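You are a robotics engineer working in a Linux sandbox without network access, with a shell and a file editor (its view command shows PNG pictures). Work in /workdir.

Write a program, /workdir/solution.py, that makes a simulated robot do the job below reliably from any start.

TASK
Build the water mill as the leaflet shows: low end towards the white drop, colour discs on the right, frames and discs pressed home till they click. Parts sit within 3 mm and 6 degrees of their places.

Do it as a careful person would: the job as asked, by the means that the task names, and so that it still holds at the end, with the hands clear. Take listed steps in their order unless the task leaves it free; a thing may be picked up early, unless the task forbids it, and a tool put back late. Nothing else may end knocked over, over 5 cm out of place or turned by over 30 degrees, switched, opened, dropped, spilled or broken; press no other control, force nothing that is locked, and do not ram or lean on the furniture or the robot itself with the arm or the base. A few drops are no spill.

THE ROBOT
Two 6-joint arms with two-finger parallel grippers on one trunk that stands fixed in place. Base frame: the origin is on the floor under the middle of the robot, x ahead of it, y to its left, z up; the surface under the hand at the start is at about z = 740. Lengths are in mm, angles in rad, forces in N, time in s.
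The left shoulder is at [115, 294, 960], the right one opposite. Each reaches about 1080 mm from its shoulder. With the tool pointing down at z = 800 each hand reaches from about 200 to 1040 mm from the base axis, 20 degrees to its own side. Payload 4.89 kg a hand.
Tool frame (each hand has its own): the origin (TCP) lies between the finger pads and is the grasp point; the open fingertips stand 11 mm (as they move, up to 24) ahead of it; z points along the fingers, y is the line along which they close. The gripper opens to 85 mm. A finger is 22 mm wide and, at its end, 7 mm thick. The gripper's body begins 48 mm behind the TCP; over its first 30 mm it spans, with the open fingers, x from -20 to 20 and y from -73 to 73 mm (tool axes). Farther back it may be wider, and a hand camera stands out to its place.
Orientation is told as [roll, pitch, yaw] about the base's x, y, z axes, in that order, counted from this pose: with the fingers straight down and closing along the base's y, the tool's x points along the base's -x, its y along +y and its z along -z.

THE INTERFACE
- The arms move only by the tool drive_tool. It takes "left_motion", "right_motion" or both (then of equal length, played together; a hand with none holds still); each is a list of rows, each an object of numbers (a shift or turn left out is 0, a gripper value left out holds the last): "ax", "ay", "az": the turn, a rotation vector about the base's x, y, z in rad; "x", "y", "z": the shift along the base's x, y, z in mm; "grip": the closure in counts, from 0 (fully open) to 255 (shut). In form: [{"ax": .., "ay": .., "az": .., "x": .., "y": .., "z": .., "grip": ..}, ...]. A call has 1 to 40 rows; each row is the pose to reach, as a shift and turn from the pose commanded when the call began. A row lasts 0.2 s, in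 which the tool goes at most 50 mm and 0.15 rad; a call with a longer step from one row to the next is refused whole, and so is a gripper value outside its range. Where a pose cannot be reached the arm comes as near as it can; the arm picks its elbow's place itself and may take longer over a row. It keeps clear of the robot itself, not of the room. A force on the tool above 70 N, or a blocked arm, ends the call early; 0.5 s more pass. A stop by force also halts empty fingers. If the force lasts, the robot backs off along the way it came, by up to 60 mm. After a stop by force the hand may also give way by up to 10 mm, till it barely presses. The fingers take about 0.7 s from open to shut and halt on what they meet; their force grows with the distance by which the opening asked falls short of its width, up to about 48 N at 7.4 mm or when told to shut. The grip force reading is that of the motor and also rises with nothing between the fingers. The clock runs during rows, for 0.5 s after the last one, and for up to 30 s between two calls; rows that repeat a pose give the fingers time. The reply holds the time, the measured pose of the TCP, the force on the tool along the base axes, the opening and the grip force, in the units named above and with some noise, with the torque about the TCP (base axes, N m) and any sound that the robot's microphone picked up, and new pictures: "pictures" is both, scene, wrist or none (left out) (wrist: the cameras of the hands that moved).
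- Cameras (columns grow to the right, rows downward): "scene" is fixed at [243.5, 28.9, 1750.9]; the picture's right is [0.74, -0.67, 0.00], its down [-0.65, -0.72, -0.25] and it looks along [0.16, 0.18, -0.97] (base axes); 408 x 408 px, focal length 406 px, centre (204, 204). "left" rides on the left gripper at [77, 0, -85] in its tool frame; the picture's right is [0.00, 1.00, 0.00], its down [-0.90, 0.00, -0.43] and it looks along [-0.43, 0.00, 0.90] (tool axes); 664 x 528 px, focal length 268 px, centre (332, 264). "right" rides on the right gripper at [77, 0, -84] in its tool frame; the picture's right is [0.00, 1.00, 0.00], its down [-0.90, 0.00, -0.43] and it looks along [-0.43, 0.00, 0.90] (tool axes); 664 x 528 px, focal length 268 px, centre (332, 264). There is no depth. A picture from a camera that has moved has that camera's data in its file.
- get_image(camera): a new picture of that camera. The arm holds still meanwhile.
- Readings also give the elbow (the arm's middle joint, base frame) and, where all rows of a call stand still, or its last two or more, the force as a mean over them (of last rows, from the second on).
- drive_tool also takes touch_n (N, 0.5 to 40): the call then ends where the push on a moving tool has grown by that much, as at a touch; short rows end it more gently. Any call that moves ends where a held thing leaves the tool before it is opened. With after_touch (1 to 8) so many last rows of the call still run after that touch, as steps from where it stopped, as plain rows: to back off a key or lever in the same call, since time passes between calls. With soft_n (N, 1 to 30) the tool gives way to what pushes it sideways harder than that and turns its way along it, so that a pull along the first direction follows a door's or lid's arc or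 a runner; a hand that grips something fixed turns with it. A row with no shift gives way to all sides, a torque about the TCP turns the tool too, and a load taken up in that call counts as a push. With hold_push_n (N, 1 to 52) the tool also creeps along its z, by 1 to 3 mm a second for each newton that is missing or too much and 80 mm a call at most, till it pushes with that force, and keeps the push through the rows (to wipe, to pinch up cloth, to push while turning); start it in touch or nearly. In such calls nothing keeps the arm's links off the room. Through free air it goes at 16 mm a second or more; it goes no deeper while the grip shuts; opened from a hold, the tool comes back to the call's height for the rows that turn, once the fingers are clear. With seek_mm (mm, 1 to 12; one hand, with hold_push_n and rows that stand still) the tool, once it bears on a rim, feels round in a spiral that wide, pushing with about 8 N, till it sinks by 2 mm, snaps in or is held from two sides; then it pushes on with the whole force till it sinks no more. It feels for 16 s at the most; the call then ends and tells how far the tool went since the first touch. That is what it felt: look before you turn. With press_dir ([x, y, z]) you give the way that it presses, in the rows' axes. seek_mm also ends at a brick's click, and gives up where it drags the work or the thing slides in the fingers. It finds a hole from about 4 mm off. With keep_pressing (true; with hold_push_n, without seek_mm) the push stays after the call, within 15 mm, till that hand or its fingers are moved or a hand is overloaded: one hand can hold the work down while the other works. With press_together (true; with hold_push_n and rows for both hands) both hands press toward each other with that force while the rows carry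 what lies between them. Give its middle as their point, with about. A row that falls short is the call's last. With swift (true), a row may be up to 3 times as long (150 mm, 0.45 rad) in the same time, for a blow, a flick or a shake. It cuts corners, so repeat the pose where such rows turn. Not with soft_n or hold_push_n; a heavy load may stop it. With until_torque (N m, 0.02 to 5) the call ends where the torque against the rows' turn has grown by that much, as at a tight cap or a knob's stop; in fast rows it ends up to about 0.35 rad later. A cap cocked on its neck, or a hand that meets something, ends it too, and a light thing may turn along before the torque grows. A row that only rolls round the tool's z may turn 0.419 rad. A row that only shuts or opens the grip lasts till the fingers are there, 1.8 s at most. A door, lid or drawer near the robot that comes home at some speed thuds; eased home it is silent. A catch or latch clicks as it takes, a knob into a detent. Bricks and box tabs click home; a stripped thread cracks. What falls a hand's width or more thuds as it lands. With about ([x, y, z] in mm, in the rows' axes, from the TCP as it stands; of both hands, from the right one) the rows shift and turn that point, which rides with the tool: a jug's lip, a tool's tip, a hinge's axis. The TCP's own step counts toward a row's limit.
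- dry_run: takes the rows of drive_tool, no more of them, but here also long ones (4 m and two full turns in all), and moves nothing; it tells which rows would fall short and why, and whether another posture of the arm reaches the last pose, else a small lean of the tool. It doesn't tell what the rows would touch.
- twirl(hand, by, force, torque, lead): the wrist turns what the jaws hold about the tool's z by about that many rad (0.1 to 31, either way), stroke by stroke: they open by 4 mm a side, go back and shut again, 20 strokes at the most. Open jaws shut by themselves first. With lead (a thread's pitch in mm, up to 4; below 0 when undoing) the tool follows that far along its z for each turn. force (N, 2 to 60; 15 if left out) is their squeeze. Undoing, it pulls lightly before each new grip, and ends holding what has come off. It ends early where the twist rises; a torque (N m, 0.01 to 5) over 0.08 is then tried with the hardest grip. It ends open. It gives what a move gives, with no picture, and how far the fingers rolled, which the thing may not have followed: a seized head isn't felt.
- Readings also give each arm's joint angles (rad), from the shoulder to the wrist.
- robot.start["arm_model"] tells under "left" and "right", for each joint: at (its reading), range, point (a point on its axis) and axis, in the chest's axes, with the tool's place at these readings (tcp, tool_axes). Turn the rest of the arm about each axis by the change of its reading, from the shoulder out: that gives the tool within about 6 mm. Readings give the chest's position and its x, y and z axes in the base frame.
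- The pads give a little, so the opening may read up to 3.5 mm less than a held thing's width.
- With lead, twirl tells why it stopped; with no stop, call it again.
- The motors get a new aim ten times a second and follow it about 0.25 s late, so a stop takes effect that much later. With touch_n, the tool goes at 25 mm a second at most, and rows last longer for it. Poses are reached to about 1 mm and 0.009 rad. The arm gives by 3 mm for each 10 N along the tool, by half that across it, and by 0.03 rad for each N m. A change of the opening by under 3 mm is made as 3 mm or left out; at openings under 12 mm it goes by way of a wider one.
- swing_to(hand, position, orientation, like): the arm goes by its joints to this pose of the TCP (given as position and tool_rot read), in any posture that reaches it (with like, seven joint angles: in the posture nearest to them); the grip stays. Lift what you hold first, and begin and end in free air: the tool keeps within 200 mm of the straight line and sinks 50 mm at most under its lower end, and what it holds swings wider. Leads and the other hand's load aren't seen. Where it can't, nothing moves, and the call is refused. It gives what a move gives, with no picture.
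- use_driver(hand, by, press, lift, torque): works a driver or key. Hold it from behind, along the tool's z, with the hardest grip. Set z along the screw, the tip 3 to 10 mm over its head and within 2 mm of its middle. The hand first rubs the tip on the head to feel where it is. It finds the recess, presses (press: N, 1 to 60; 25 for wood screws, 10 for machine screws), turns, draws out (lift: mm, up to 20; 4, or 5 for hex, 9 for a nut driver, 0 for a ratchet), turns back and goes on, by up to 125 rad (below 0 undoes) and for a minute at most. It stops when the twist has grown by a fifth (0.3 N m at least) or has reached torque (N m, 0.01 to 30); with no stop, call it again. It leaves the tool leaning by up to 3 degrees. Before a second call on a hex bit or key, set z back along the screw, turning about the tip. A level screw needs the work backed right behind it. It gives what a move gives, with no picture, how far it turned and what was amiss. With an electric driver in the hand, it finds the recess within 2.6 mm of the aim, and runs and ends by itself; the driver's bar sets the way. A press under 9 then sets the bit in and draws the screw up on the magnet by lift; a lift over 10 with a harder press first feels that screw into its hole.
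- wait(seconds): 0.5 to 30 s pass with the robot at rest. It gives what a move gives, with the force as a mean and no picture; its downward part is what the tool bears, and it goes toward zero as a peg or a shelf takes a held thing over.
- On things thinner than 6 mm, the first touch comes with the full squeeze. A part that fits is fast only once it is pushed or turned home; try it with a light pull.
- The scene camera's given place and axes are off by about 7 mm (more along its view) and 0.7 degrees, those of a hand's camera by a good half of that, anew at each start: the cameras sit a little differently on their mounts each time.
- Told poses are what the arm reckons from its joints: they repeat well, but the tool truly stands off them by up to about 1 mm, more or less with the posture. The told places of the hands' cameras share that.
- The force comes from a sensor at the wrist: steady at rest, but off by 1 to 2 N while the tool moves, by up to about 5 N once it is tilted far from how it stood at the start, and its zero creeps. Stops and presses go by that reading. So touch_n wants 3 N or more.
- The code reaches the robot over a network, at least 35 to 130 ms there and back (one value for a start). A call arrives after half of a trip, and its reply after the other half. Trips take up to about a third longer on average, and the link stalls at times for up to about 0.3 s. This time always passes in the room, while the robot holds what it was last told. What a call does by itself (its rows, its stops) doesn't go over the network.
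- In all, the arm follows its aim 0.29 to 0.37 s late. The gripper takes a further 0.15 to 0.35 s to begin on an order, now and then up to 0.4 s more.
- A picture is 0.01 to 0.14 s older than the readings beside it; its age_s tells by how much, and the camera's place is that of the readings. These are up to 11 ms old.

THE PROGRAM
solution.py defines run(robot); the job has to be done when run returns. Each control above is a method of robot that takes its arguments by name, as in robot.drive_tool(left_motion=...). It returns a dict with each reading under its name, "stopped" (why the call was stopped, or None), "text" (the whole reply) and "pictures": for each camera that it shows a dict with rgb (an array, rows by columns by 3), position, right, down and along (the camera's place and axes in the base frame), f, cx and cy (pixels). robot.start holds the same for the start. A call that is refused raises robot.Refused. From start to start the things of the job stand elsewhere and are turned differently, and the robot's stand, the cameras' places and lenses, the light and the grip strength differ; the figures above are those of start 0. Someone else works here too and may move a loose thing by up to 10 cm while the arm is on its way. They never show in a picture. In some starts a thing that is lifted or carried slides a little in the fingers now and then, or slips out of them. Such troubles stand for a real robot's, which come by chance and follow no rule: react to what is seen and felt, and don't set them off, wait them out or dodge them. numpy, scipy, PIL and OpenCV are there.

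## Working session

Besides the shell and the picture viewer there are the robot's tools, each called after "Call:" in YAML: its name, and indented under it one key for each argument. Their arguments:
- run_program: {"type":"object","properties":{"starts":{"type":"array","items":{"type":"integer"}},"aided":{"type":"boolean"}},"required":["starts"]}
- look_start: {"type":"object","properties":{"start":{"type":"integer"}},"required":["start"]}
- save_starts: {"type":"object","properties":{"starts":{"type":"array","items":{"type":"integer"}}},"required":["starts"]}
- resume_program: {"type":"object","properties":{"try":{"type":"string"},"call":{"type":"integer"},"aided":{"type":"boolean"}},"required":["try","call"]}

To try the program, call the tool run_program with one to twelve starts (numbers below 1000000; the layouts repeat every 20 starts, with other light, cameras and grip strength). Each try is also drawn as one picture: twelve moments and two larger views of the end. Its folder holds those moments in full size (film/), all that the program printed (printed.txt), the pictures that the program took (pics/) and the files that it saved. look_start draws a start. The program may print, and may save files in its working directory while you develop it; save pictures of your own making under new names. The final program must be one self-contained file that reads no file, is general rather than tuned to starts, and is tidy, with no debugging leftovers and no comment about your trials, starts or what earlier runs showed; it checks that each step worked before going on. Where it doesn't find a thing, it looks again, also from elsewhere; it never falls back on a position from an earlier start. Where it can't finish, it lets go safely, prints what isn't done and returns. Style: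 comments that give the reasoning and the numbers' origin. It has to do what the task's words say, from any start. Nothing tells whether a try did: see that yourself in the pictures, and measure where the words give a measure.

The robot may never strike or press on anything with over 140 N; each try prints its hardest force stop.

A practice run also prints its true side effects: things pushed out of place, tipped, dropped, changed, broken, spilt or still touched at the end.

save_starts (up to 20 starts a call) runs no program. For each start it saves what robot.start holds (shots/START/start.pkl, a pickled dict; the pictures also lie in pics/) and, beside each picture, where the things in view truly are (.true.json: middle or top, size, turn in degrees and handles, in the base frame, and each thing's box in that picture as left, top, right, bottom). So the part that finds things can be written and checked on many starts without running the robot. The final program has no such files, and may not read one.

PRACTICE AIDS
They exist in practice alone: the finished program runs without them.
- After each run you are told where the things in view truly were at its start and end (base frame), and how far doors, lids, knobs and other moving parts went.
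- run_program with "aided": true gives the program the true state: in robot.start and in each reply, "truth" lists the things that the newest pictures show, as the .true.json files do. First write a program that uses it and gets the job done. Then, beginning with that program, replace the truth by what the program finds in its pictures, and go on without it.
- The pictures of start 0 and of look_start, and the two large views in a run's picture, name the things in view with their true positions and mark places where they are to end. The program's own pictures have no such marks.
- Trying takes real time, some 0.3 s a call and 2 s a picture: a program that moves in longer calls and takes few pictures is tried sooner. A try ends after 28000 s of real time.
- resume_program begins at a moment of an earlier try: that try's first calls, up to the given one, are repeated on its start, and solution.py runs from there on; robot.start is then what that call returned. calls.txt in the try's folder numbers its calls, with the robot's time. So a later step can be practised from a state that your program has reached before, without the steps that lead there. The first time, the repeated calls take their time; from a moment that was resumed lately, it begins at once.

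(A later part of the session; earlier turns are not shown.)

Call:
run_program:
  starts: [78,79,80,81,82,83,84,85]

```text
start 78: the program ran to its end; ended at 619 s after 378 calls; force stops 0; side effects: none; picture: runs/048_start78/film.png
truly, at the start (base frame, mm): mill basin middle [537.0, 166.0, 753.0], turned -95.0 degrees; paddle wheel middle [564.0, -114.0, 787.0], turned 94.0 degrees; paddle wheel middle [464.0, -115.0, 787.0], turned 94.0 degrees; yellow bridge middle [549.0, 370.0, 773.0], turned -2.0 degrees; orange hopper middle [367.0, -43.0, 784.0], turned -89.0 degrees; hopper strainer middle [370.0, -173.0, 763.0], turned -86.0 degrees; side frame middle [556.0, 526.0, 836.0], turned -92.0 degrees; colour disc middle [413.0, 493.0, 753.0], turned -67.0 degrees; side frame middle [554.0, 469.0, 836.0], turned -92.0 degrees; colour disc middle [410.0, 393.0, 753.0], turned -42.0 degrees; wheel tray middle [472.0, -107.0, 753.0], turned -89.0 degrees; frame tray middle [506.0, 435.0, 752.0], turned -92.0 degrees; water mill leaflet middle [843.0, 98.0, 873.0], turned -101.0 degrees
truly, at the end (base frame, mm): mill basin middle [541.0, 165.0, 753.0], turned -95.0 degrees; paddle wheel middle [571.0, 153.0, 891.0], turned 175.0 degrees; paddle wheel middle [501.0, 160.0, 816.0], turned 175.0 degrees; yellow bridge middle [573.0, 161.0, 936.0], turned -95.0 degrees; orange hopper middle [549.0, 163.0, 982.0], turned -95.0 degrees; hopper strainer middle [550.0, 164.0, 1020.0], turned -95.0 degrees; side frame middle [558.0, 215.0, 835.0], turned -95.0 degrees; colour disc middle [565.0, 89.0, 891.0], turned -5.0 degrees; side frame middle [548.0, 112.0, 835.0], turned -95.0 degrees; colour disc middle [495.0, 96.0, 816.0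], turned 175.0 degrees; mini oven door middle [577.0, -561.0, 1053.0], turned to -0.0 degrees (shut 0.0, open 88.0); frame tray middle [506.0, 435.0, 752.0], turned -92.0 degrees
truly, parts that move: mini oven door turns from 0 (shut) to 88 (open) degrees: -0 at the start, -0 to -0 on the way, -0 at the end
#60 INJECT drop of frame at [556. 215. 767.]
#63 Setback: injected.
#228 Setback: the bridge is not where it was.
#274 INJECT drop of hopper at [383. -25. 983.]
#276 Setback: injected.
#324 INJECT drop of strainer at [ 370. -174.  870.]
#326 Setback: injected.
#378 The mill is built.

start 79: the program ran to its end; ended at 640 s after 371 calls; force stops 0; side effects: none; picture: runs/048_start79/film.png
truly, at the start (base frame, mm): mill basin middle [394.0, 146.0, 753.0], turned -95.0 degrees; paddle wheel middle [504.0, -128.0, 787.0], turned 92.0 degrees; paddle wheel middle [404.0, -125.0, 787.0], turned 92.0 degrees; yellow bridge middle [433.0, 357.0, 773.0], turned 3.0 degrees; orange hopper middle [309.0, -50.0, 784.0], turned -92.0 degrees; hopper strainer middle [307.0, -180.0, 763.0], turned -89.0 degrees; side frame middle [427.0, 513.0, 836.0], turned -87.0 degrees; colour disc middle [287.0, 469.0, 753.0], turned -62.0 degrees; side frame middle [430.0, 456.0, 836.0], turned -87.0 degrees; colour disc middle [292.0, 369.0, 753.0], turned -37.0 degrees; frame tray middle [385.0, 419.0, 752.0], turned -87.0 degrees; water mill leaflet middle [742.0, 67.0, 873.0], turned -80.0 degrees; wheel tray middle [412.0, -118.0, 753.0], turned -92.0 degrees
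truly, at the end (base frame, mm): mill basin middle [397.0, 146.0, 753.0], turned -95.0 degrees; paddle wheel middle [426.0, 136.0, 891.0], turned 175.0 degrees; paddle wheel middle [357.0, 141.0, 816.0], turned 175.0 degrees; yellow bridge middle [430.0, 144.0, 936.0], turned -95.0 degrees; orange hopper middle [405.0, 147.0, 982.0], turned -95.0 degrees; hopper strainer middle [406.0, 146.0, 1020.0], turned -95.0 degrees; side frame middle [413.0, 197.0, 835.0], turned -95.0 degrees; colour disc middle [421.0, 72.0, 891.0], turned -5.0 degrees; side frame middle [404.0, 93.0, 835.0], turned -95.0 degrees; colour disc middle [352.0, 77.0, 816.0], turned 175.0 degrees; mini oven door middle [477.0, -561.0, 1053.0], turned to -0.0 degrees (shut 0.0, open 88.0); frame tray middle [385.0, 419.0, 752.0], turned -87.0 degrees
truly, parts that move: mini oven door turns from 0 (shut) to 88 (open) degrees: -0 at the start, -0 to -0 on the way, -0 at the end
#86 INJECT drop of wheel at [358. 147. 926.]
#88 Setback: injected.
#158 Setback: the right hand fell short: stopped in row 3 (right hand): the arm was blocked (forearm on something outside); the commanded pose is now the measured one.
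#195 INJECT drop of disc at [373. 227. 965.]
#197 Setback: injected.
#285 INJECT drop of hopper at [309. -49. 773.]
#287 Setback: injected.
#371 The mill is built.

start 80: the program ran to its end; ended at 1064 s after 656 calls; force stops 0; side effects: none; picture: runs/048_start80/film.png
truly, at the start (base frame, mm): mill basin middle [511.0, 165.0, 753.0], turned -91.0 degrees; paddle wheel middle [604.0, -105.0, 787.0], turned 93.0 degrees; paddle wheel middle [504.0, -104.0, 787.0], turned 93.0 degrees; yellow bridge middle [536.0, 365.0, 773.0], turned 4.0 degrees; orange hopper middle [408.0, -29.0, 784.0], turned -91.0 degrees; hopper strainer middle [408.0, -159.0, 763.0], turned -88.0 degrees; side frame middle [529.0, 521.0, 836.0], turned -86.0 degrees; colour disc middle [389.0, 476.0, 753.0], turned -61.0 degrees; side frame middle [532.0, 464.0, 836.0], turned -86.0 degrees; colour disc middle [395.0, 376.0, 753.0], turned -36.0 degrees; frame tray middle [488.0, 427.0, 752.0], turned -86.0 degrees; wheel tray middle [512.0, -96.0, 753.0], turned -91.0 degrees; water mill leaflet middle [824.0, 190.0, 873.0], turned -92.0 degrees
truly, at the end (base frame, mm): mill basin middle [515.0, 165.0, 753.0], turned -91.0 degrees; paddle wheel middle [545.0, 156.0, 891.0], turned 179.0 degrees; paddle wheel middle [474.0, 157.0, 816.0], turned 179.0 degrees; yellow bridge middle [548.0, 165.0, 936.0], turned -91.0 degrees; orange hopper middle [523.0, 166.0, 982.0], turned -91.0 degrees; hopper strainer middle [523.0, 166.0, 1020.0], turned -91.0 degrees; side frame middle [527.0, 217.0, 835.0], turned -91.0 degrees; colour disc middle [544.0, 92.0, 891.0], turned 179.0 degrees; side frame middle [526.0, 113.0, 835.0], turned -91.0 degrees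; colour disc middle [474.0, 93.0, 816.0], turned 179.0 degrees; mini oven door middle [527.0, -561.0, 1053.0], turned to -0.0 degrees (shut 0.0, open 88.0); frame tray middle [488.0, 427.0, 752.0], turned -86.0 degrees
truly, parts that move: mini oven door turns from 0 (shut) to 88 (open) degrees: -0 at the start, -0 to -0 on the way, -0 at the end
#88 INJECT drop of wheel at [474. 164. 861.]
#90 Setback: injected.
#213 INJECT drop of bridge at [537. 366. 770.]
#215 Setback: injected.
#282 INJECT drop of strainer at [ 511.  134. 1038.]
#284 Setback: injected.
#315 Setback: the strainer is not to be seen.
#350 Setback: the strainer is not to be seen.
#392 Setback: the strainer is not to be seen.
#424 Setback: the strainer is not to be seen.
#452 Setback: the strainer is not to be seen.
#490 Setback: the strainer is not to be seen.
#526 Setback: the strainer is not to be seen.
#558 Setback: the strainer is not to be seen.
#589 Setback: the strainer is not to be seen.
#626 Setback: the strainer is not to be seen.
#654 Setback: the strainer is not to be seen.
#656 Not done: the strainer is not in its place.

start 81: the program ran to its end; ended at 534 s after 349 calls; force stops 0; side effects: none; picture: runs/048_start81/film.png
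truly, at the start (base frame, mm): mill basin middle [552.0, 149.0, 753.0], turned 95.0 degrees; paddle wheel middle [693.0, -123.0, 787.0], turned 97.0 degrees; paddle wheel middle [593.0, -128.0, 787.0], turned 97.0 degrees; yellow bridge middle [672.0, 363.0, 773.0], turned 3.0 degrees; orange hopper middle [492.0, -61.0, 784.0], turned -87.0 degrees; hopper strainer middle [502.0, -191.0, 763.0], turned -84.0 degrees; side frame middle [666.0, 519.0, 836.0], turned -87.0 degrees; colour disc middle [526.0, 475.0, 753.0], turned -62.0 degrees; side frame middle [669.0, 462.0, 836.0], turned -87.0 degrees; colour disc middle [532.0, 375.0, 753.0], turned -37.0 degrees; wheel tray middle [601.0, -120.0, 753.0], turned -87.0 degrees; frame tray middle [624.0, 425.0, 752.0], turned -87.0 degrees
truly, at the end (base frame, mm): mill basin middle [551.0, 149.0, 753.0], turned 95.0 degrees; paddle wheel middle [740.0, 119.0, 778.0], turned 157.0 degrees; paddle wheel middle [590.0, 161.0, 816.0], turned -175.0 degrees; yellow bridge middle [672.0, 363.0, 773.0], turned 3.0 degrees; orange hopper middle [492.0, -61.0, 784.0], turned -87.0 degrees; hopper strainer middle [502.0, -191.0, 763.0], turned -84.0 degrees; side frame middle [534.0, 200.0, 835.0], turned 95.0 degrees; colour disc middle [507.0, 462.0, 753.0], turned -52.0 degrees; side frame middle [543.0, 96.0, 835.0], turned 95.0 degrees; colour disc middle [532.0, 375.0, 753.0], turned -37.0 degrees; mini oven door middle [677.0, -561.0, 1053.0], turned to -0.0 degrees (shut 0.0, open 88.0)
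truly, parts that move: mini oven door turns from 0 (shut) to 88 (open) degrees: -0 at the start, -0 to -0 on the way, -0 at the end
#23 INJECT drop of frame at [670. 462. 845.]
#25 Setback: injected.
#54 Setback: the frame has left the fingers.
#82 Setback: the first frame is not to be seen.
#108 Setback: the frame has left the fingers.
#135 Setback: the frame has left the fingers.
#191 Setback: the frame is not where it was.
#271 INJECT drop of wheel at [679. -92. 967.]
#273 Setback: injected.
#293 Setback: the upper wheel lies out of reach.
#302 Setback: the upper wheel lies out of reach.
#311 Setback: the upper wheel lies out of reach.
#320 Setback: the upper wheel lies out of reach.
#329 Setback: the upper wheel lies out of reach.
#338 Setback: the upper wheel lies out of reach.
#347 Setback: the upper wheel lies out of reach.
#349 Not done: the upper wheel is not in its place; the lower disc is not in its place; the upper disc is not in its place; the bridge is not in its place; the hopper is not in its place; the strainer is not in its place.

start 82: the program ran to its end; ended at 711 s after 412 calls; force stops 0; side effects: none; picture: runs/048_start82/film.png
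truly, at the start (base frame, mm): mill basin middle [621.0, 365.0, 753.0], turned -92.0 degrees; paddle wheel middle [710.0, 70.0, 787.0], turned 94.0 degrees; paddle wheel middle [610.0, 69.0, 787.0], turned 94.0 degrees; yellow bridge middle [655.0, 560.0, 773.0], turned -3.0 degrees; orange hopper middle [512.0, 142.0, 784.0], turned -89.0 degrees; hopper strainer middle [515.0, 12.0, 763.0], turned -86.0 degrees; side frame middle [664.0, 716.0, 836.0], turned -93.0 degrees; colour disc middle [521.0, 685.0, 753.0], turned -68.0 degrees; side frame middle [662.0, 659.0, 836.0], turned -93.0 degrees; colour disc middle [516.0, 586.0, 753.0], turned -43.0 degrees; wheel tray middle [618.0, 78.0, 753.0], turned -89.0 degrees; frame tray middle [613.0, 626.0, 752.0], turned -93.0 degrees; mini oven door middle [677.0, -361.0, 1053.0], turned to -0.0 degrees (shut 0.0, open 88.0)
truly, at the end (base frame, mm): mill basin middle [626.0, 366.0, 753.0], turned -91.0 degrees; paddle wheel middle [655.0, 357.0, 891.0], turned 179.0 degrees; paddle wheel middle [585.0, 358.0, 816.0], turned 179.0 degrees; yellow bridge middle [658.0, 365.0, 936.0], turned -91.0 degrees; orange hopper middle [633.0, 366.0, 982.0], turned -91.0 degrees; hopper strainer middle [633.0, 366.0, 1020.0], turned -91.0 degrees; side frame middle [639.0, 418.0, 835.0], turned -91.0 degrees; colour disc middle [654.0, 293.0, 891.0], turned 179.0 degrees; side frame middle [637.0, 314.0, 835.0], turned -91.0 degrees; colour disc middle [584.0, 294.0, 816.0], turned 179.0 degrees; mini oven door middle [677.0, -361.0, 1053.0], turned to -0.0 degrees (shut 0.0, open 88.0)
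truly, parts that move: mini oven door turns from 0 (shut) to 88 (open) degrees: -0 at the start, -0 to -0 on the way, -0 at the end
#25 INJECT drop of frame at [651. 520. 815.]
#27 Setback: injected.
#119 INJECT drop of wheel at [594. 267. 960.]
#121 Setback: injected.
#165 Setback: the hands cannot meet at the wheel.
#241 INJECT drop of disc at [544. 499. 904.]
#243 Setback: injected.
#412 The mill is built.

start 83: the program ran to its end; ended at 606 s after 389 calls; force stops 0; side effects: none; picture: runs/048_start83/film.png
truly, at the start (base frame, mm): mill basin middle [576.0, 363.0, 753.0], turned -92.0 degrees; paddle wheel middle [749.0, 95.0, 787.0], turned 95.0 degrees; paddle wheel middle [650.0, 92.0, 787.0], turned 95.0 degrees; yellow bridge middle [636.0, 564.0, 773.0], turned -1.0 degrees; orange hopper middle [551.0, 163.0, 784.0], turned -88.0 degrees; hopper strainer middle [556.0, 33.0, 763.0], turned -85.0 degrees; side frame middle [641.0, 720.0, 836.0], turned -91.0 degrees; colour disc middle [498.0, 686.0, 753.0], turned -66.0 degrees; side frame middle [640.0, 663.0, 836.0], turned -91.0 degrees; colour disc middle [496.0, 586.0, 753.0], turned -41.0 degrees; frame tray middle [592.0, 629.0, 752.0], turned -91.0 degrees; wheel tray middle [657.0, 101.0, 753.0], turned -88.0 degrees; mini oven door middle [677.0, -361.0, 1053.0], turned to -0.0 degrees (shut 0.0, open 88.0)
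truly, at the end (base frame, mm): mill basin middle [581.0, 368.0, 753.0], turned -92.0 degrees; paddle wheel middle [611.0, 359.0, 891.0], turned 178.0 degrees; paddle wheel middle [541.0, 362.0, 816.0], turned 178.0 degrees; yellow bridge middle [614.0, 368.0, 936.0], turned -92.0 degrees; orange hopper middle [589.0, 369.0, 982.0], turned 88.0 degrees; hopper strainer middle [590.0, 369.0, 1020.0], turned -92.0 degrees; side frame middle [595.0, 420.0, 835.0], turned -92.0 degrees; colour disc middle [608.0, 295.0, 891.0], turned 178.0 degrees; side frame middle [592.0, 316.0, 835.0], turned -92.0 degrees; colour disc middle [539.0, 298.0, 816.0], turned 178.0 degrees; mini oven door middle [677.0, -361.0, 1053.0], turned to -0.0 degrees (shut 0.0, open 88.0)
truly, parts that move: mini oven door turns from 0 (shut) to 88 (open) degrees: -0 at the start, -0 to -0 on the way, -0 at the end
#63 INJECT drop of frame at [592. 413. 770.]
#66 Setback: injected.
#225 INJECT drop of disc at [499. 686. 832.]
#227 Setback: injected.
#312 INJECT drop of hopper at [551. 162. 862.]
#314 Setback: injected.
#389 The mill is built.

start 84: the program ran to its end; ended at 743 s after 473 calls; force stops 0; side effects: none; picture: runs/048_start84/film.png
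truly, at the start (base frame, mm): mill basin middle [568.0, 155.0, 753.0], turned -90.0 degrees; paddle wheel middle [653.0, -107.0, 787.0], turned 93.0 degrees; paddle wheel middle [553.0, -106.0, 787.0], turned 93.0 degrees; yellow bridge middle [638.0, 340.0, 773.0], turned -1.0 degrees; orange hopper middle [456.0, -32.0, 784.0], turned -90.0 degrees; hopper strainer middle [457.0, -162.0, 763.0], turned -87.0 degrees; side frame middle [642.0, 496.0, 836.0], turned -91.0 degrees; colour disc middle [500.0, 461.0, 753.0], turned -66.0 degrees; side frame middle [641.0, 439.0, 836.0], turned -91.0 degrees; colour disc middle [498.0, 361.0, 753.0], turned -41.0 degrees; wheel tray middle [561.0, -98.0, 753.0], turned -90.0 degrees; frame tray middle [594.0, 405.0, 752.0], turned -91.0 degrees; water mill leaflet middle [921.0, 126.0, 873.0], turned -86.0 degrees
truly, at the end (base frame, mm): mill basin middle [573.0, 159.0, 753.0], turned -90.0 degrees; paddle wheel middle [602.0, 152.0, 891.0], turned 0.0 degrees; paddle wheel middle [533.0, 152.0, 816.0], turned 180.0 degrees; yellow bridge middle [745.0, 214.0, 765.0], turned -29.0 degrees; orange hopper middle [456.0, -32.0, 784.0], turned -90.0 degrees; hopper strainer middle [457.0, -162.0, 763.0], turned -87.0 degrees; side frame middle [585.0, 211.0, 835.0], turned -90.0 degrees; colour disc middle [602.0, 87.0, 891.0], turned 180.0 degrees; side frame middle [585.0, 107.0, 835.0], turned -90.0 degrees; colour disc middle [533.0, 88.0, 816.0], turned 0.0 degrees; mini oven door middle [627.0, -561.0, 1053.0], turned to -0.0 degrees (shut 0.0, open 88.0)
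truly, parts that move: mini oven door turns from 0 (shut) to 88 (open) degrees: -0 at the start, -0 to -0 on the way, -0 at the end
#55 Setback: the frame has left the fingers.
#147 INJECT drop of wheel at [532. 154. 860.]
#149 Setback: injected.
#208 INJECT drop of disc at [475. 283. 831.]
#210 Setback: injected.
#367 INJECT drop of bridge at [623. 241. 941.]
#369 Setback: injected.
#390 Setback: the bridge lies out of reach.
#399 Setback: the bridge lies out of reach.
#408 Setback: the bridge lies out of reach.
#417 Setback: the bridge lies out of reach.
#426 Setback: the bridge lies out of reach.
#435 Setback: the bridge lies out of reach.
#444 Setback: the bridge lies out of reach.
#453 Setback: the bridge lies out of reach.
#462 Setback: the bridge lies out of reach.
#471 Setback: the bridge lies out of reach.
#473 Not done: the bridge is not in its place; the hopper is not in its place; the strainer is not in its place.

start 85: the program ran to its end; ended at 1326 s after 844 calls; force stops 0; side effects: none; picture: runs/048_start85/film.png
truly, at the start (base frame, mm): mill basin middle [518.0, 155.0, 753.0], turned -90.0 degrees; paddle wheel middle [653.0, -107.0, 787.0], turned 96.0 degrees; paddle wheel middle [553.0, -112.0, 787.0], turned 96.0 degrees; yellow bridge middle [593.0, 359.0, 773.0], turned 4.0 degrees; orange hopper middle [453.0, -43.0, 784.0], turned -88.0 degrees; hopper strainer middle [460.0, -173.0, 763.0], turned -85.0 degrees; side frame middle [584.0, 515.0, 836.0], turned -86.0 degrees; colour disc middle [445.0, 468.0, 753.0], turned -61.0 degrees; side frame middle [588.0, 458.0, 836.0], turned -86.0 degrees; colour disc middle [452.0, 368.0, 753.0], turned -36.0 degrees; wheel tray middle [560.0, -103.0,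 753.0], turned -88.0 degrees; frame tray middle [544.0, 420.0, 752.0], turned -86.0 degrees; water mill leaflet middle [866.0, 101.0, 873.0], turned -90.0 degrees
truly, at the end (base frame, mm): mill basin middle [522.0, 156.0, 753.0], turned -90.0 degrees; paddle wheel middle [552.0, 149.0, 891.0], turned 0.0 degrees; paddle wheel middle [482.0, 148.0, 816.0], turned 1.0 degrees; yellow bridge middle [554.0, 156.0, 936.0], turned -90.0 degrees; orange hopper middle [529.0, 156.0, 982.0], turned -90.0 degrees; hopper strainer middle [506.0, -181.0, 763.0], turned -14.0 degrees; side frame middle [534.0, 208.0, 835.0], turned -90.0 degrees; colour disc middle [552.0, 84.0, 891.0], turned -180.0 degrees; side frame middle [534.0, 104.0, 835.0], turned -90.0 degrees; colour disc middle [483.0, 84.0, 816.0], turned -179.0 degrees; mini oven door middle [577.0, -561.0, 1053.0], turned to -0.0 degrees (shut 0.0, open 88.0)
truly, parts that move: mini oven door turns from 0 (shut) to 88 (open) degrees: -0 at the start, -0 to -0 on the way, -0 at the end
#86 INJECT drop of wheel at [ 554. -103.  900.]
#88 Setback: injected.
#148 INJECT drop of wheel at [655. -99. 913.]
#150 Setback: injected.
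#322 INJECT drop of strainer at [ 460. -173. 1037.]
#324 Setback: injected.
#373 Setback: the strainer is not to be seen.
#416 Setback: the strainer is not to be seen.
#472 Setback: the strainer is not to be seen.
#503 Setback: the strainer is not to be seen.
#561 Setback: the strainer is not to be seen.
#606 Setback: the strainer is not to be seen.
#654 Setback: the strainer is not to be seen.
#698 Setback: the strainer is not to be seen.
#746 Setback: the strainer is not to be seen.
#794 Setback: the strainer is not to be seen.
#842 Setback: the strainer is not to be seen.
#844 Not done: the strainer is not in its place.
```

```bash
cd /workdir && ls && wc -l src/*.py && ls -d runs/* 2>/dev/null | tail -15; ls -d */ | head -30
```

```text
all.txt
dev
m.png
m1.png
pics
runs
shots
solution.py
src
start0
   120 src/10_geometry.py
   248 src/20_shapes.py
   459 src/30_vision.py
   407 src/40_arms.py
   431 src/50_bench.py
   153 src/55_grips.py
   445 src/60_job.py
  2263 total
runs/046_start72
runs/046_start73
runs/046_start74
runs/046_start75
runs/046_start76
runs/046_start77
runs/047_start67
runs/048_start78
runs/048_start79
runs/048_start80
runs/048_start81
runs/048_start82
runs/048_start83
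runs/048_start84
runs/048_start85
dev/
pics/
runs/
shots/
src/
start0/
```

```bash
cd /workdir && cat src/60_job.py
```

```text
# ------------------------------------------------------------------- the job

def way_out(T):
    """The way on which open fingers at a pose pass what is between them: steeply up if they point down."""
    return unit(UP - T[2, 1] * T[:3, 1]) if T[2, 2] < -0.45 else -T[:3, 2]


class Job(Bench):
    """The left hand places all parts; the right one helps to press the discs on, and to change grips."""

    SETBACKS = 12       # after so many the job is given up
    HANDS_APART = 6.0   # at a hand-over; the two arms' told places differ by up to 2 mm
    MEETING_PLACES = ((0, -130, 220), (0, -130, 320), (-70, -200, 280), (70, -200, 280))    # from the basin

    def __init__(self, robot):
        super().__init__(robot)
        self.places, self.misses = leaflet(), []

    # ---- choosing grips

    def free_goals(self, place):
        return [goal for goal in place.goals if not any(
            t.shape is place.shape and norm(t.place - apply(self.basin.T, goal[:3, 3])) < 20 for t in self.mill)]

    def plan(self, hand, place, thing):
        """For each grip, the goals at which the hand is clear with it, the best first.

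        The best is where the tool is most upright and, of the two slots, the one
        further from the rack: so no frame has to be carried over the other.
        """
        obstacles, free, plans = self.obstacles(hand, [thing]), self.free_goals(place), {}
        shifts = [shift(), shift(*place.exit), shift(*place.way * (place.entry + 20))]
        for grip in place.grips:
            def rank(goal):
                return round((goal @ grip.T)[2, 2], 3), (self.basin.T @ goal)[1, 3]

            goals = [goal for goal in sorted(free, key=rank)[:5] if all(
                obstacles.distance(hand.balls(self.basin.T @ S @ goal @ grip.T, grip.parting, laden=False)) > 3
                for S in shifts)]
            if goals:
                plans[grip] = goals
        return plans

    def usable(self, hand, thing, grips, T=None):
        """The grips that have room at a thing (if it lay at T), each with an opening and a way out."""
        T = thing.T if T is None else T
        around, itself = self.obstacles(hand, [thing]), Obstacles(Thing(thing.shape, T).blocks())
        choices = [(grip, grip.opening) for grip in grips]
        if hand is self.left:   # it sees where it grasps, so in a tight place 2.5 mm at each finger will do
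            choices += [(grip, grip.width + 5) for grip in grips if grip.opening > grip.width + 6]
        for grip, opening in choices:
            tool = T @ grip.T
            # What lies on something is taken from above, and squeezed from its sides.
            if thing is not self.other(hand).load and (tool[2, 2] > -0.45 or abs(tool[2, 1]) > 0.72):
                continue
            snug = np.clip(itself.distance(gripper_balls(tool, opening)), -2, 2) - 0.7
            # A hand that does not see comes along its tool, so that it keeps off the part until the last.
            for way in (way_out(tool), -tool[:3, 2]) if hand is self.left else (-tool[:3, 2],):
                poses = [shift(*way * rise) @ tool for rise in (0, 6, 12, 18, 25, 35, 45)]
                if not around.let_pass([hand.balls(at, opening, laden=False) for at in poses[::2]], 1.5):
                    break
                if all(itself.distance(gripper_balls(at, opening)) > snug for at in poses):
                    yield grip, opening, way
                    break

    def meetings(self, giver, grips):
        """Poses of a held part, each with a grip for the other hand that has room; the handiest first."""
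        taker, thing, held = self.other(giver), giver.load, inv(giver.hold)
        fingers = gripper_balls(held, giver.opening + 14)
        grips = [grip for grip in grips if room_between(grip.balls, fingers) > self.HANDS_APART]
        # It is handiest if each tool points from its own shoulder down towards the part.
        turns = Rotation.random(1500, random_state=0).as_matrix()
        tools = np.array([held[:3, 2]] + [grip.T[:3, 2] for grip in grips]) @ turns.transpose(0, 2, 1)
        ease = tools[:, 1:] @ (0.3, 0.6 * taker.side, -0.74) + tools[:, :1] @ (0.3, 0.6 * giver.side, -0.74)
        ease -= np.linspace(0, 0.4, len(grips))     # the grips are listed by how well they hold
        around = Obstacles(self.obstacles(giver).blocks)
        for k, (x, y, z) in itertools.product(np.argsort(-ease, axis=None)[:400], self.MEETING_PLACES):
            grip = grips[k % len(grips)]
            T = pose(self.basin.place + (x, y, z), turns[k // len(grips)]) @ shift(*-thing.shape.middle)
            tool = T @ grip.T
            arm, drawn_back = (giver.balls(T @ held @ shift(z=-back), laden=False) for back in (0, 45))
            ways = (taker.balls(tool @ shift(z=-back), grip.opening) for back in (0, 20, 45))
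            if min(map(around.distance, (arm, drawn_back, skin_balls(thing.shape, T)))) > 25 and all(
                    around.distance(balls) > self.MARGIN and room_between(balls, arm) > self.HANDS_APART
                    for balls in ways):
                yield T, grip

    # ---- taking and putting down

    def take(self, hand, thing, grips):
        """Grasps a thing with the first grip that has room, looking again just before.

        Returns that grip, or None if none of them can be reached.
        """
        def above(rise):
            return shift(*way * rise) @ thing.T @ grip.T

        def doubts(grip):   # how often a like grip has missed; at a part as laid out, that is mostly chance
            return sum(name == thing.shape.name and norm((T - grip.T)[:3, 2]) < 0.45 and gap(T, grip.T)[0] < 15
                       for name, T in self.misses) // (3 if thing.level else 1)

        for _ in range(5):
            for grip, opening, way in self.usable(hand, thing, sorted(grips, key=doubts)):
                if self.travel(hand, above(45), opening):
                    break
            else:
                return None
            if hand is self.left:   # the right camera's mount is not known so well
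                self.refind(self.look(hand), thing)
            distance, angle = gap(hand.aim, above(45))
            if distance > 8 or angle > 0.1:
                continue
            self.slide(hand, above(35))
            if not self.feel(hand, above(0), 8) and gap(hand.T, above(0))[0] < 3:
                self.grip(hand, 0)
                if abs(hand.opening - grip.width) < 3:
                    hand.width, hand.parting = hand.opening, grip.parting
                    hand.carry(thing)
                    return grip
                self.grip(hand, opening)
            self.misses.append((thing.shape.name, grip.T))
            self.slide(hand, above(45))
        raise Trouble(f"the {thing.shape.name} could not be grasped")

    def lift(self, hand):
        """Lifts the load out of its stand. A fallen part may sag as it is lifted, so it is looked at."""
        self.slide(hand, shift(z=25) @ hand.aim, 8)
        if not hand.load.level:
            self.measure(hand, with_mill=False)
            self.work_free(hand)
        hand.load.level = False

    def let_go(self, hand, way):
        hand.carry(None)
        self.grip(hand, hand.parting)
        self.slide(hand, shift(*way) @ hand.aim, 12)

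    def lodgings(self, hand, thing, hold, ways):
        """Free poses on the trays and in the basin at which the hand can set a thing down."""
        spots = [apply(tray.T, (x, y, 0))[:2].tolist() + [TRAY_FLOOR] for tray in self.trays.values()
                 for x in range(-105, 106, 35) for y in range(-80, 81, 40)]
        spots += [apply(self.basin.T, (x, 0, BASIN_FLOOR)) for x in (-40, 0, 40) if len(self.mill) < 3]
        spots += [apply(t.T, (0, 0, 16)) for t in self.things if t.shape is RACK]   # between its slots
        spots = sorted(np.array(spots), key=lambda spot: norm(spot - thing.middle))
        obstacles, shape = self.obstacles(hand, [thing]), thing.shape
        for rest, towards in itertools.product(ways, range(0, 360, 30)):
            centred = spun("z", towards + heading(self.basin.T)) @ rest @ shift(*-shape.middle)
            centred[2, 3] -= apply(centred, shape.corners)[:, 2].min()
            tool = centred @ inv(hold)
            if tool[2, 2] > 0.3 or abs(tool[2, 1]) > 0.7:
                continue
            # Raised by 8 mm, the thing has to be 6 mm from all around it.
            free = (T for T in (shift(*spot) @ centred for spot in spots)
                    if obstacles.distance(skin_balls(shape, shift(z=8) @ T)) > 6
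                    and obstacles.distance(hand.balls(T @ inv(hold), hand.parting, laden=False)) > 1)
            yield from itertools.islice(free, 4)

    def set_down(self, hand, poses):
        """Puts the load down at the first of some poses that can be reached; tells if it did."""
        for T in itertools.islice(poses, 8):
            tool = T @ inv(hand.hold)
            if self.travel(hand, shift(z=25) @ tool):
                self.feel(hand, shift(z=-5) @ tool, 4, 1.5)
                self.let_go(hand, 45 * way_out(tool))
                return True
        return False

    def pass_on(self, giver, grips):
        """Hands the load to the other hand, which takes it by one of some grips; gives that grip."""
        taker, thing = self.other(giver), giver.load
        for T, grip in itertools.islice(self.meetings(giver, grips), 12):
            if not self.travel(giver, T @ inv(giver.hold)):
                continue
            self.measure(giver, with_mill=False)
            if self.take(taker, thing, [grip]):
                self.let_go(giver, -45 * giver.T[:3, 2])
                self.park(giver)
                return grip
            self.park(taker)
        raise Trouble(f"the hands cannot meet at the {thing.shape.name}")

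    def nudge(self, thing, grips):
        """Pushes a fallen part, the shut fingertips at its edge, to where most of some grips have room."""
        hand, shape, back = self.left, thing.shape, inv(thing.T)
        around, pushes = self.obstacles(hand, [thing]), []
        for length, towards in itertools.product((45, 90), range(0, 360, 30)):
            way, across, _ = spun("z", towards)[:3, :3].T
            # It may slide down from what it lies on, but not up anything.
            if not around.let_pass([skin_balls(shape, shift(*way * gone + 6 * UP) @ thing.T)
                                    for gone in (20, length)], 1):
                continue
            room = len(list(self.usable(hand, thing, grips, shift(*length * way) @ thing.T)))
            # The further off its middle, the more it turns instead. Leaning fingers need a longer run-up.
            for aside, run_up in itertools.product((0, 15, -15, 30, -30, 45, -45), (0, 14)):
                eye = thing.middle + aside * across + 2 * UP - 200 * way
                depth = shape.depth(apply(back, eye), back[None, :3, :3] @ way)[0][0]
                if room and depth < np.inf:
                    pushes.append((room / (20 + abs(aside)), eye + (depth - run_up) * way, way, length))
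        turns = [leaning(lean, towards, spin) for lean in (0, 25, 45, 60) for towards in range(0, 360, 30)
                 for spin in (90, -90, 180)]
        for _, point, way, length in sorted(pushes, key=lambda push: -push[0]):
            ends = [shift(*point + gone * way) for gone in (-25, length)]
            T = self.poke(hand, point, way, (axes for axes in turns if around.let_pass(
                [hand.balls(end @ axes @ shift(z=-tip_ahead(0)), 0) for end in ends], 2)))
            if T is not None:
                self.feel(hand, shift(*length * way) @ T, 6)
                self.slide(hand, shift(*25 * UP - 15 * way) @ hand.aim)
                self.forget(thing)
                raise Trouble(f"the {shape.name} had to be pushed out of its corner")

    def pick_up(self, thing, place, plans, last):
        """Gets a part into the left hand by a planned grip, if need be by way of the right hand.

        The `last` part of its kind is nudged if there is no room at it.
        """
        def apart(grip, others):
            return any(room_between(grip.balls, other.balls) > self.HANDS_APART for other in others)

        hand = self.left
        grip = self.take(hand, thing, plans)
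        if grip:
            self.lift(hand)
            return grip
        # The right hand grasps blind, so its fingers have to open wide.
        spare = spare_grips(thing.shape)
        helps = [grip for grip in spare if grip.opening > grip.width + 15 and apart(grip, plans)]
        lifts = [grip for grip in place.grips + spare if apart(grip, helps)]
        if self.take(hand, thing, lifts):
            self.lift(hand)
            self.pass_on(hand, helps)
            return self.pass_on(self.right, plans)
        if last:
            self.nudge(thing, [*plans, *lifts])
        return None

    # ---- building

    def insert(self, hand, place, goals):
        """Brings the load to a goal, lined up by sight; where it catches, a little aside."""
        way, entry = place.way, place.entry
        u, v = np.eye(3)[np.abs(way) < 0.5]

        def tool(offset):
            return self.basin.T @ shift(*offset) @ goal @ inv(hand.hold)

        for _ in range(4):
            for goal in goals:
                if self.travel(hand, tool(way * (entry + 20))):
                    break
            else:
                raise Trouble(f"there is no way to the {place.name}'s place")
            self.measure(hand)
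            if gap(hand.aim, tool(way * (entry + 20)))[0] < 12:
                break
        # Downwards the touch tells the end. Sideways the mill slides before a touch
        # is felt, so the part first goes 5 mm in, and the picture tells if it caught.
        stages = (-3,) if way @ UP else (entry - 5, 0.5)
        try:
            # The parts find their way in from about 1 mm off.
            for a, b in ((0, 0), (0, 0), (0, 1), (0, -1), (1, 0), (-1, 0), (0, 2), (0, -2)):
                aside = 1.3 * (a * u + b * v)
                self.slide(hand, tool(aside + way * (entry + 5)))
                self.measure(hand)
                self.slide(hand, tool(aside + way * (entry + 2)))
                for height in stages:
                    self.feel(hand, tool(aside + way * height), 5, 1.2)
                    self.measure(hand)
                    if (apply(inv(self.basin.T), hand.load.place) - goal[:3, 3]) @ way > max(height, 0) + 3:
                        break
                else:
                    return goal
            raise Trouble(f"the {place.name} does not go into its place")
        except Trouble:
            self.slide(hand, shift(*self.basin.T[:3, :3] @ way * (entry + 20)) @ hand.aim, 12)
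            raise

    def press(self, place, pushes):
        """Presses harder step by step until it clicks, and eases off.

        `pushes` gives each hand's pose at the touch and the direction to press in.
        """
        def go(force):
            goals = {hand: shift(*give(T, force * way)) @ T for hand, (T, way) in pushes.items()}
            self.drive({hand: [blend(hand.aim, T, min(k / 5, 1)) for k in range(1, 8)] for hand, T in goals.items()})

        place.presses += 1
        try:
            for force in (12, 22, 32, 42, 51, 59):      # push fits take up to 45 N; about 0.9 of these arrive
                if not self.clicks:
                    go(force)
            go(0)
            self.drive({hand: [shift(*-back * way) @ T for back in (7, 15, 15)] for hand, (T, way) in pushes.items()})
        finally:
            place.thing.fast = self.clicks > 0

    def poke(self, hand, point, way, turns):
        """Brings the shut fingertips 15 mm before a point, turned in one of some ways.

        Gives their pose at the touch, where their foremost edge is on the point; None if there is no way.
        """
        obstacles = self.obstacles(hand)
        for axes in turns:
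            edges = apply(axes, [(x, 0, tip_ahead(0)) for x in (-11, 11)])
            T = shift(*point - edges[edges @ way > (edges @ way).max() - 1].mean(0)) @ axes
            before = shift(*-15 * way) @ T
            if obstacles.distance(hand.balls(before, 0)) > 6 and self.travel(hand, before, 0):
                return T
        return None

    def press_frame(self, place):
        """Presses on the front horn, over the slot's middle; held, it would slide and wedge a finger."""
        hand, towards = self.left, 90 + (heading(self.basin.T) + 90) % 180 - 90
        T = self.poke(hand, apply(place.thing.T, (0, 0, FRAME_TOP)), -UP,
                      [leaning(lean, towards, spin) for lean in (0, 20, -20, 40) for spin in (180, 0)])
        if T is None:
            raise Trouble(f"there is no way to press the {place.name}")
        if not self.feel(hand, shift(z=-3) @ T, 5, 1.5):
            self.slide(hand, shift(z=15) @ T)
            raise Trouble(f"the {place.name} is not felt")
        self.press(place, {hand: (hand.aim, -UP)})
        # The hand that brings the next frame hides the basin, so this is the time to measure it.
        self.grip(hand, FULL_OPENING)
        if not self.fit_mill([self.look(hand)]):
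            raise Trouble("the mill is not where it was")

    def press_disc(self, place):
        """The mill is light, so one hand presses the disc and the other the axle's far end."""
        x, _, z = place.goals[0][:3, 3]
        along = self.basin.T[:3, 1]
        # A disc that droops on the axle's end jams; every second push is high, to right it.
        high = 8 * (place.presses % 2)
        ends = [((x, LONG_END + DISC_BORE - DISC_THICK - 1, z + high), along), ((x, SHORT_END, z), -along)]
        pushes = {}
        for hand, (point, way) in zip((self.left, self.right), sorted(ends, key=lambda end: end[1][1])):
            towards = np.degrees(np.arctan2(way[1], way[0]))
            turns = [pose(axes=turn(np.radians(roll) * hand.side * way)) @ leaning(lean, towards, spin)
                     for roll in (0, -25, 25, -45) for lean in (40, 32, 50, 25, 60) for spin in (0, 180)]
            pushes[hand] = self.poke(hand, apply(self.basin.T, point), way, turns), way
            if pushes[hand][0] is None:
                raise Trouble(f"there is no way to press the {place.name}")
        self.drive({hand: [blend(hand.aim, T, min(k / 5, 1)) for k in range(1, 7)] for hand, (T, _) in pushes.items()})
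        self.press(place, pushes)
        self.park(self.right)

    def fit_in(self, place, thing, goal):
        place.thing, thing.T = thing, self.basin.T @ goal
        self.mill.append(thing)

    def fetch(self, place):
        """Takes a part for a place and sets it in."""
        hand = self.left
        # A fallen part goes first, as it may lie on others. Else the nearest leaves the hand most room.
        parts = sorted(self.loose(place.shape), key=lambda t: (t.level, norm(t.middle[:2])))
        for thing in parts:
            plans = self.plan(hand, place, thing)
            grip = self.pick_up(thing, place, plans, thing is parts[-1])
            if grip:
                break
        else:
            raise Trouble(f"the {place.name} " + ("lies out of reach" if parts else "is not to be seen"))
        self.fit_in(place, thing, self.insert(hand, place, plans[grip]))
        self.let_go(hand, self.basin.T[:3, :3] @ place.exit)
        if not self.check_seat([self.look(hand)], thing):
            raise Trouble(f"the {place.name} does not sit right")

    def is_done(self, place):
        return place.thing in self.mill and (place.thing.fast or not place.clicks or place.presses >= 3)

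    def build(self, place):
        """Takes a place one step further."""
        if place.thing not in self.mill:
            place.presses = self.clicks = 0
            # A part that slipped out right over its place may have fallen into it.
            most, degrees = ENTERED.get(place.shape, SEATED)
            between_goals = 0 if place.shape.axis is None else 7.5      # a round part has one every 15 degrees
            for thing, goal in itertools.product(self.loose(place.shape), self.free_goals(place)):
                distance, angle = gap(thing.T, self.basin.T @ goal)
                if distance < most and np.degrees(angle) < np.hypot(degrees, between_goals):
                    return self.fit_in(place, thing, goal)
            self.fetch(place)
        else:
            (self.press_frame if place.shape is FRAME else self.press_disc)(place)
            if not place.thing.fast:
                raise Trouble(f"the {place.name} did not click")

    def clear_hands(self):
        """Sets down what is held, and draws the right hand back."""
        for hand in (hand for hand in (self.left, self.right) if hand.load):
            load = hand.load
            self.park(self.other(hand))
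            if not self.set_down(hand, self.lodgings(hand, load, hand.hold, rests(load.shape))):
                self.feel(hand, shift(z=TABLE - 5 - apply(load.T, load.shape.corners)[:, 2].min()) @ hand.aim, 4)
                self.let_go(hand, 45 * way_out(hand.T))
            self.forget(load)
        self.park(self.right)

    def assemble(self):
        """Works through the leaflet; after each setback, and at the end, it looks everything over."""
        setbacks, surveyed, sure = 0, False, True
        while True:
            try:
                if not surveyed:
                    self.survey()
                    surveyed = True
                if not sure:
                    self.clear_hands()
                    self.review()
                    sure = True
                place = next((place for place in self.places if not self.is_done(place)), None)
                if place:
                    self.build(place)
                elif self.inspect():
                    return
            except Trouble as trouble:
                print(f"Setback: {trouble}.")
                setbacks, sure = setbacks + 1, False
                if setbacks >= self.SETBACKS:
                    return

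    def inspect(self):
        """Looks at the finished mill from three sides."""
        views = self.look_round(apply(self.basin.T, (0, 0, 170)), 330)
        for place in self.places:
            if views and not self.check_seat(views, place.thing):
                raise Trouble(f"the {place.name} does not sit right")
        return True

    def finish(self):
        """Leaves the hands empty and clear, and tells what is not done."""
        try:
            self.clear_hands()
            self.park(self.left)
        except Trouble as trouble:
            print(f"Not clear: {trouble}.")
        undone = [f"the {place.name} is not " + ("pressed home" if place.thing in self.mill else "in its place")
                  for place in self.places if place.thing not in self.mill or place.clicks and not place.thing.fast]
        print("Not done: " + "; ".join(undone) + "." if undone else "The mill is built.")


def run(robot):
    job = Job(robot)
    try:
        job.assemble()
    finally:
        job.finish()
```

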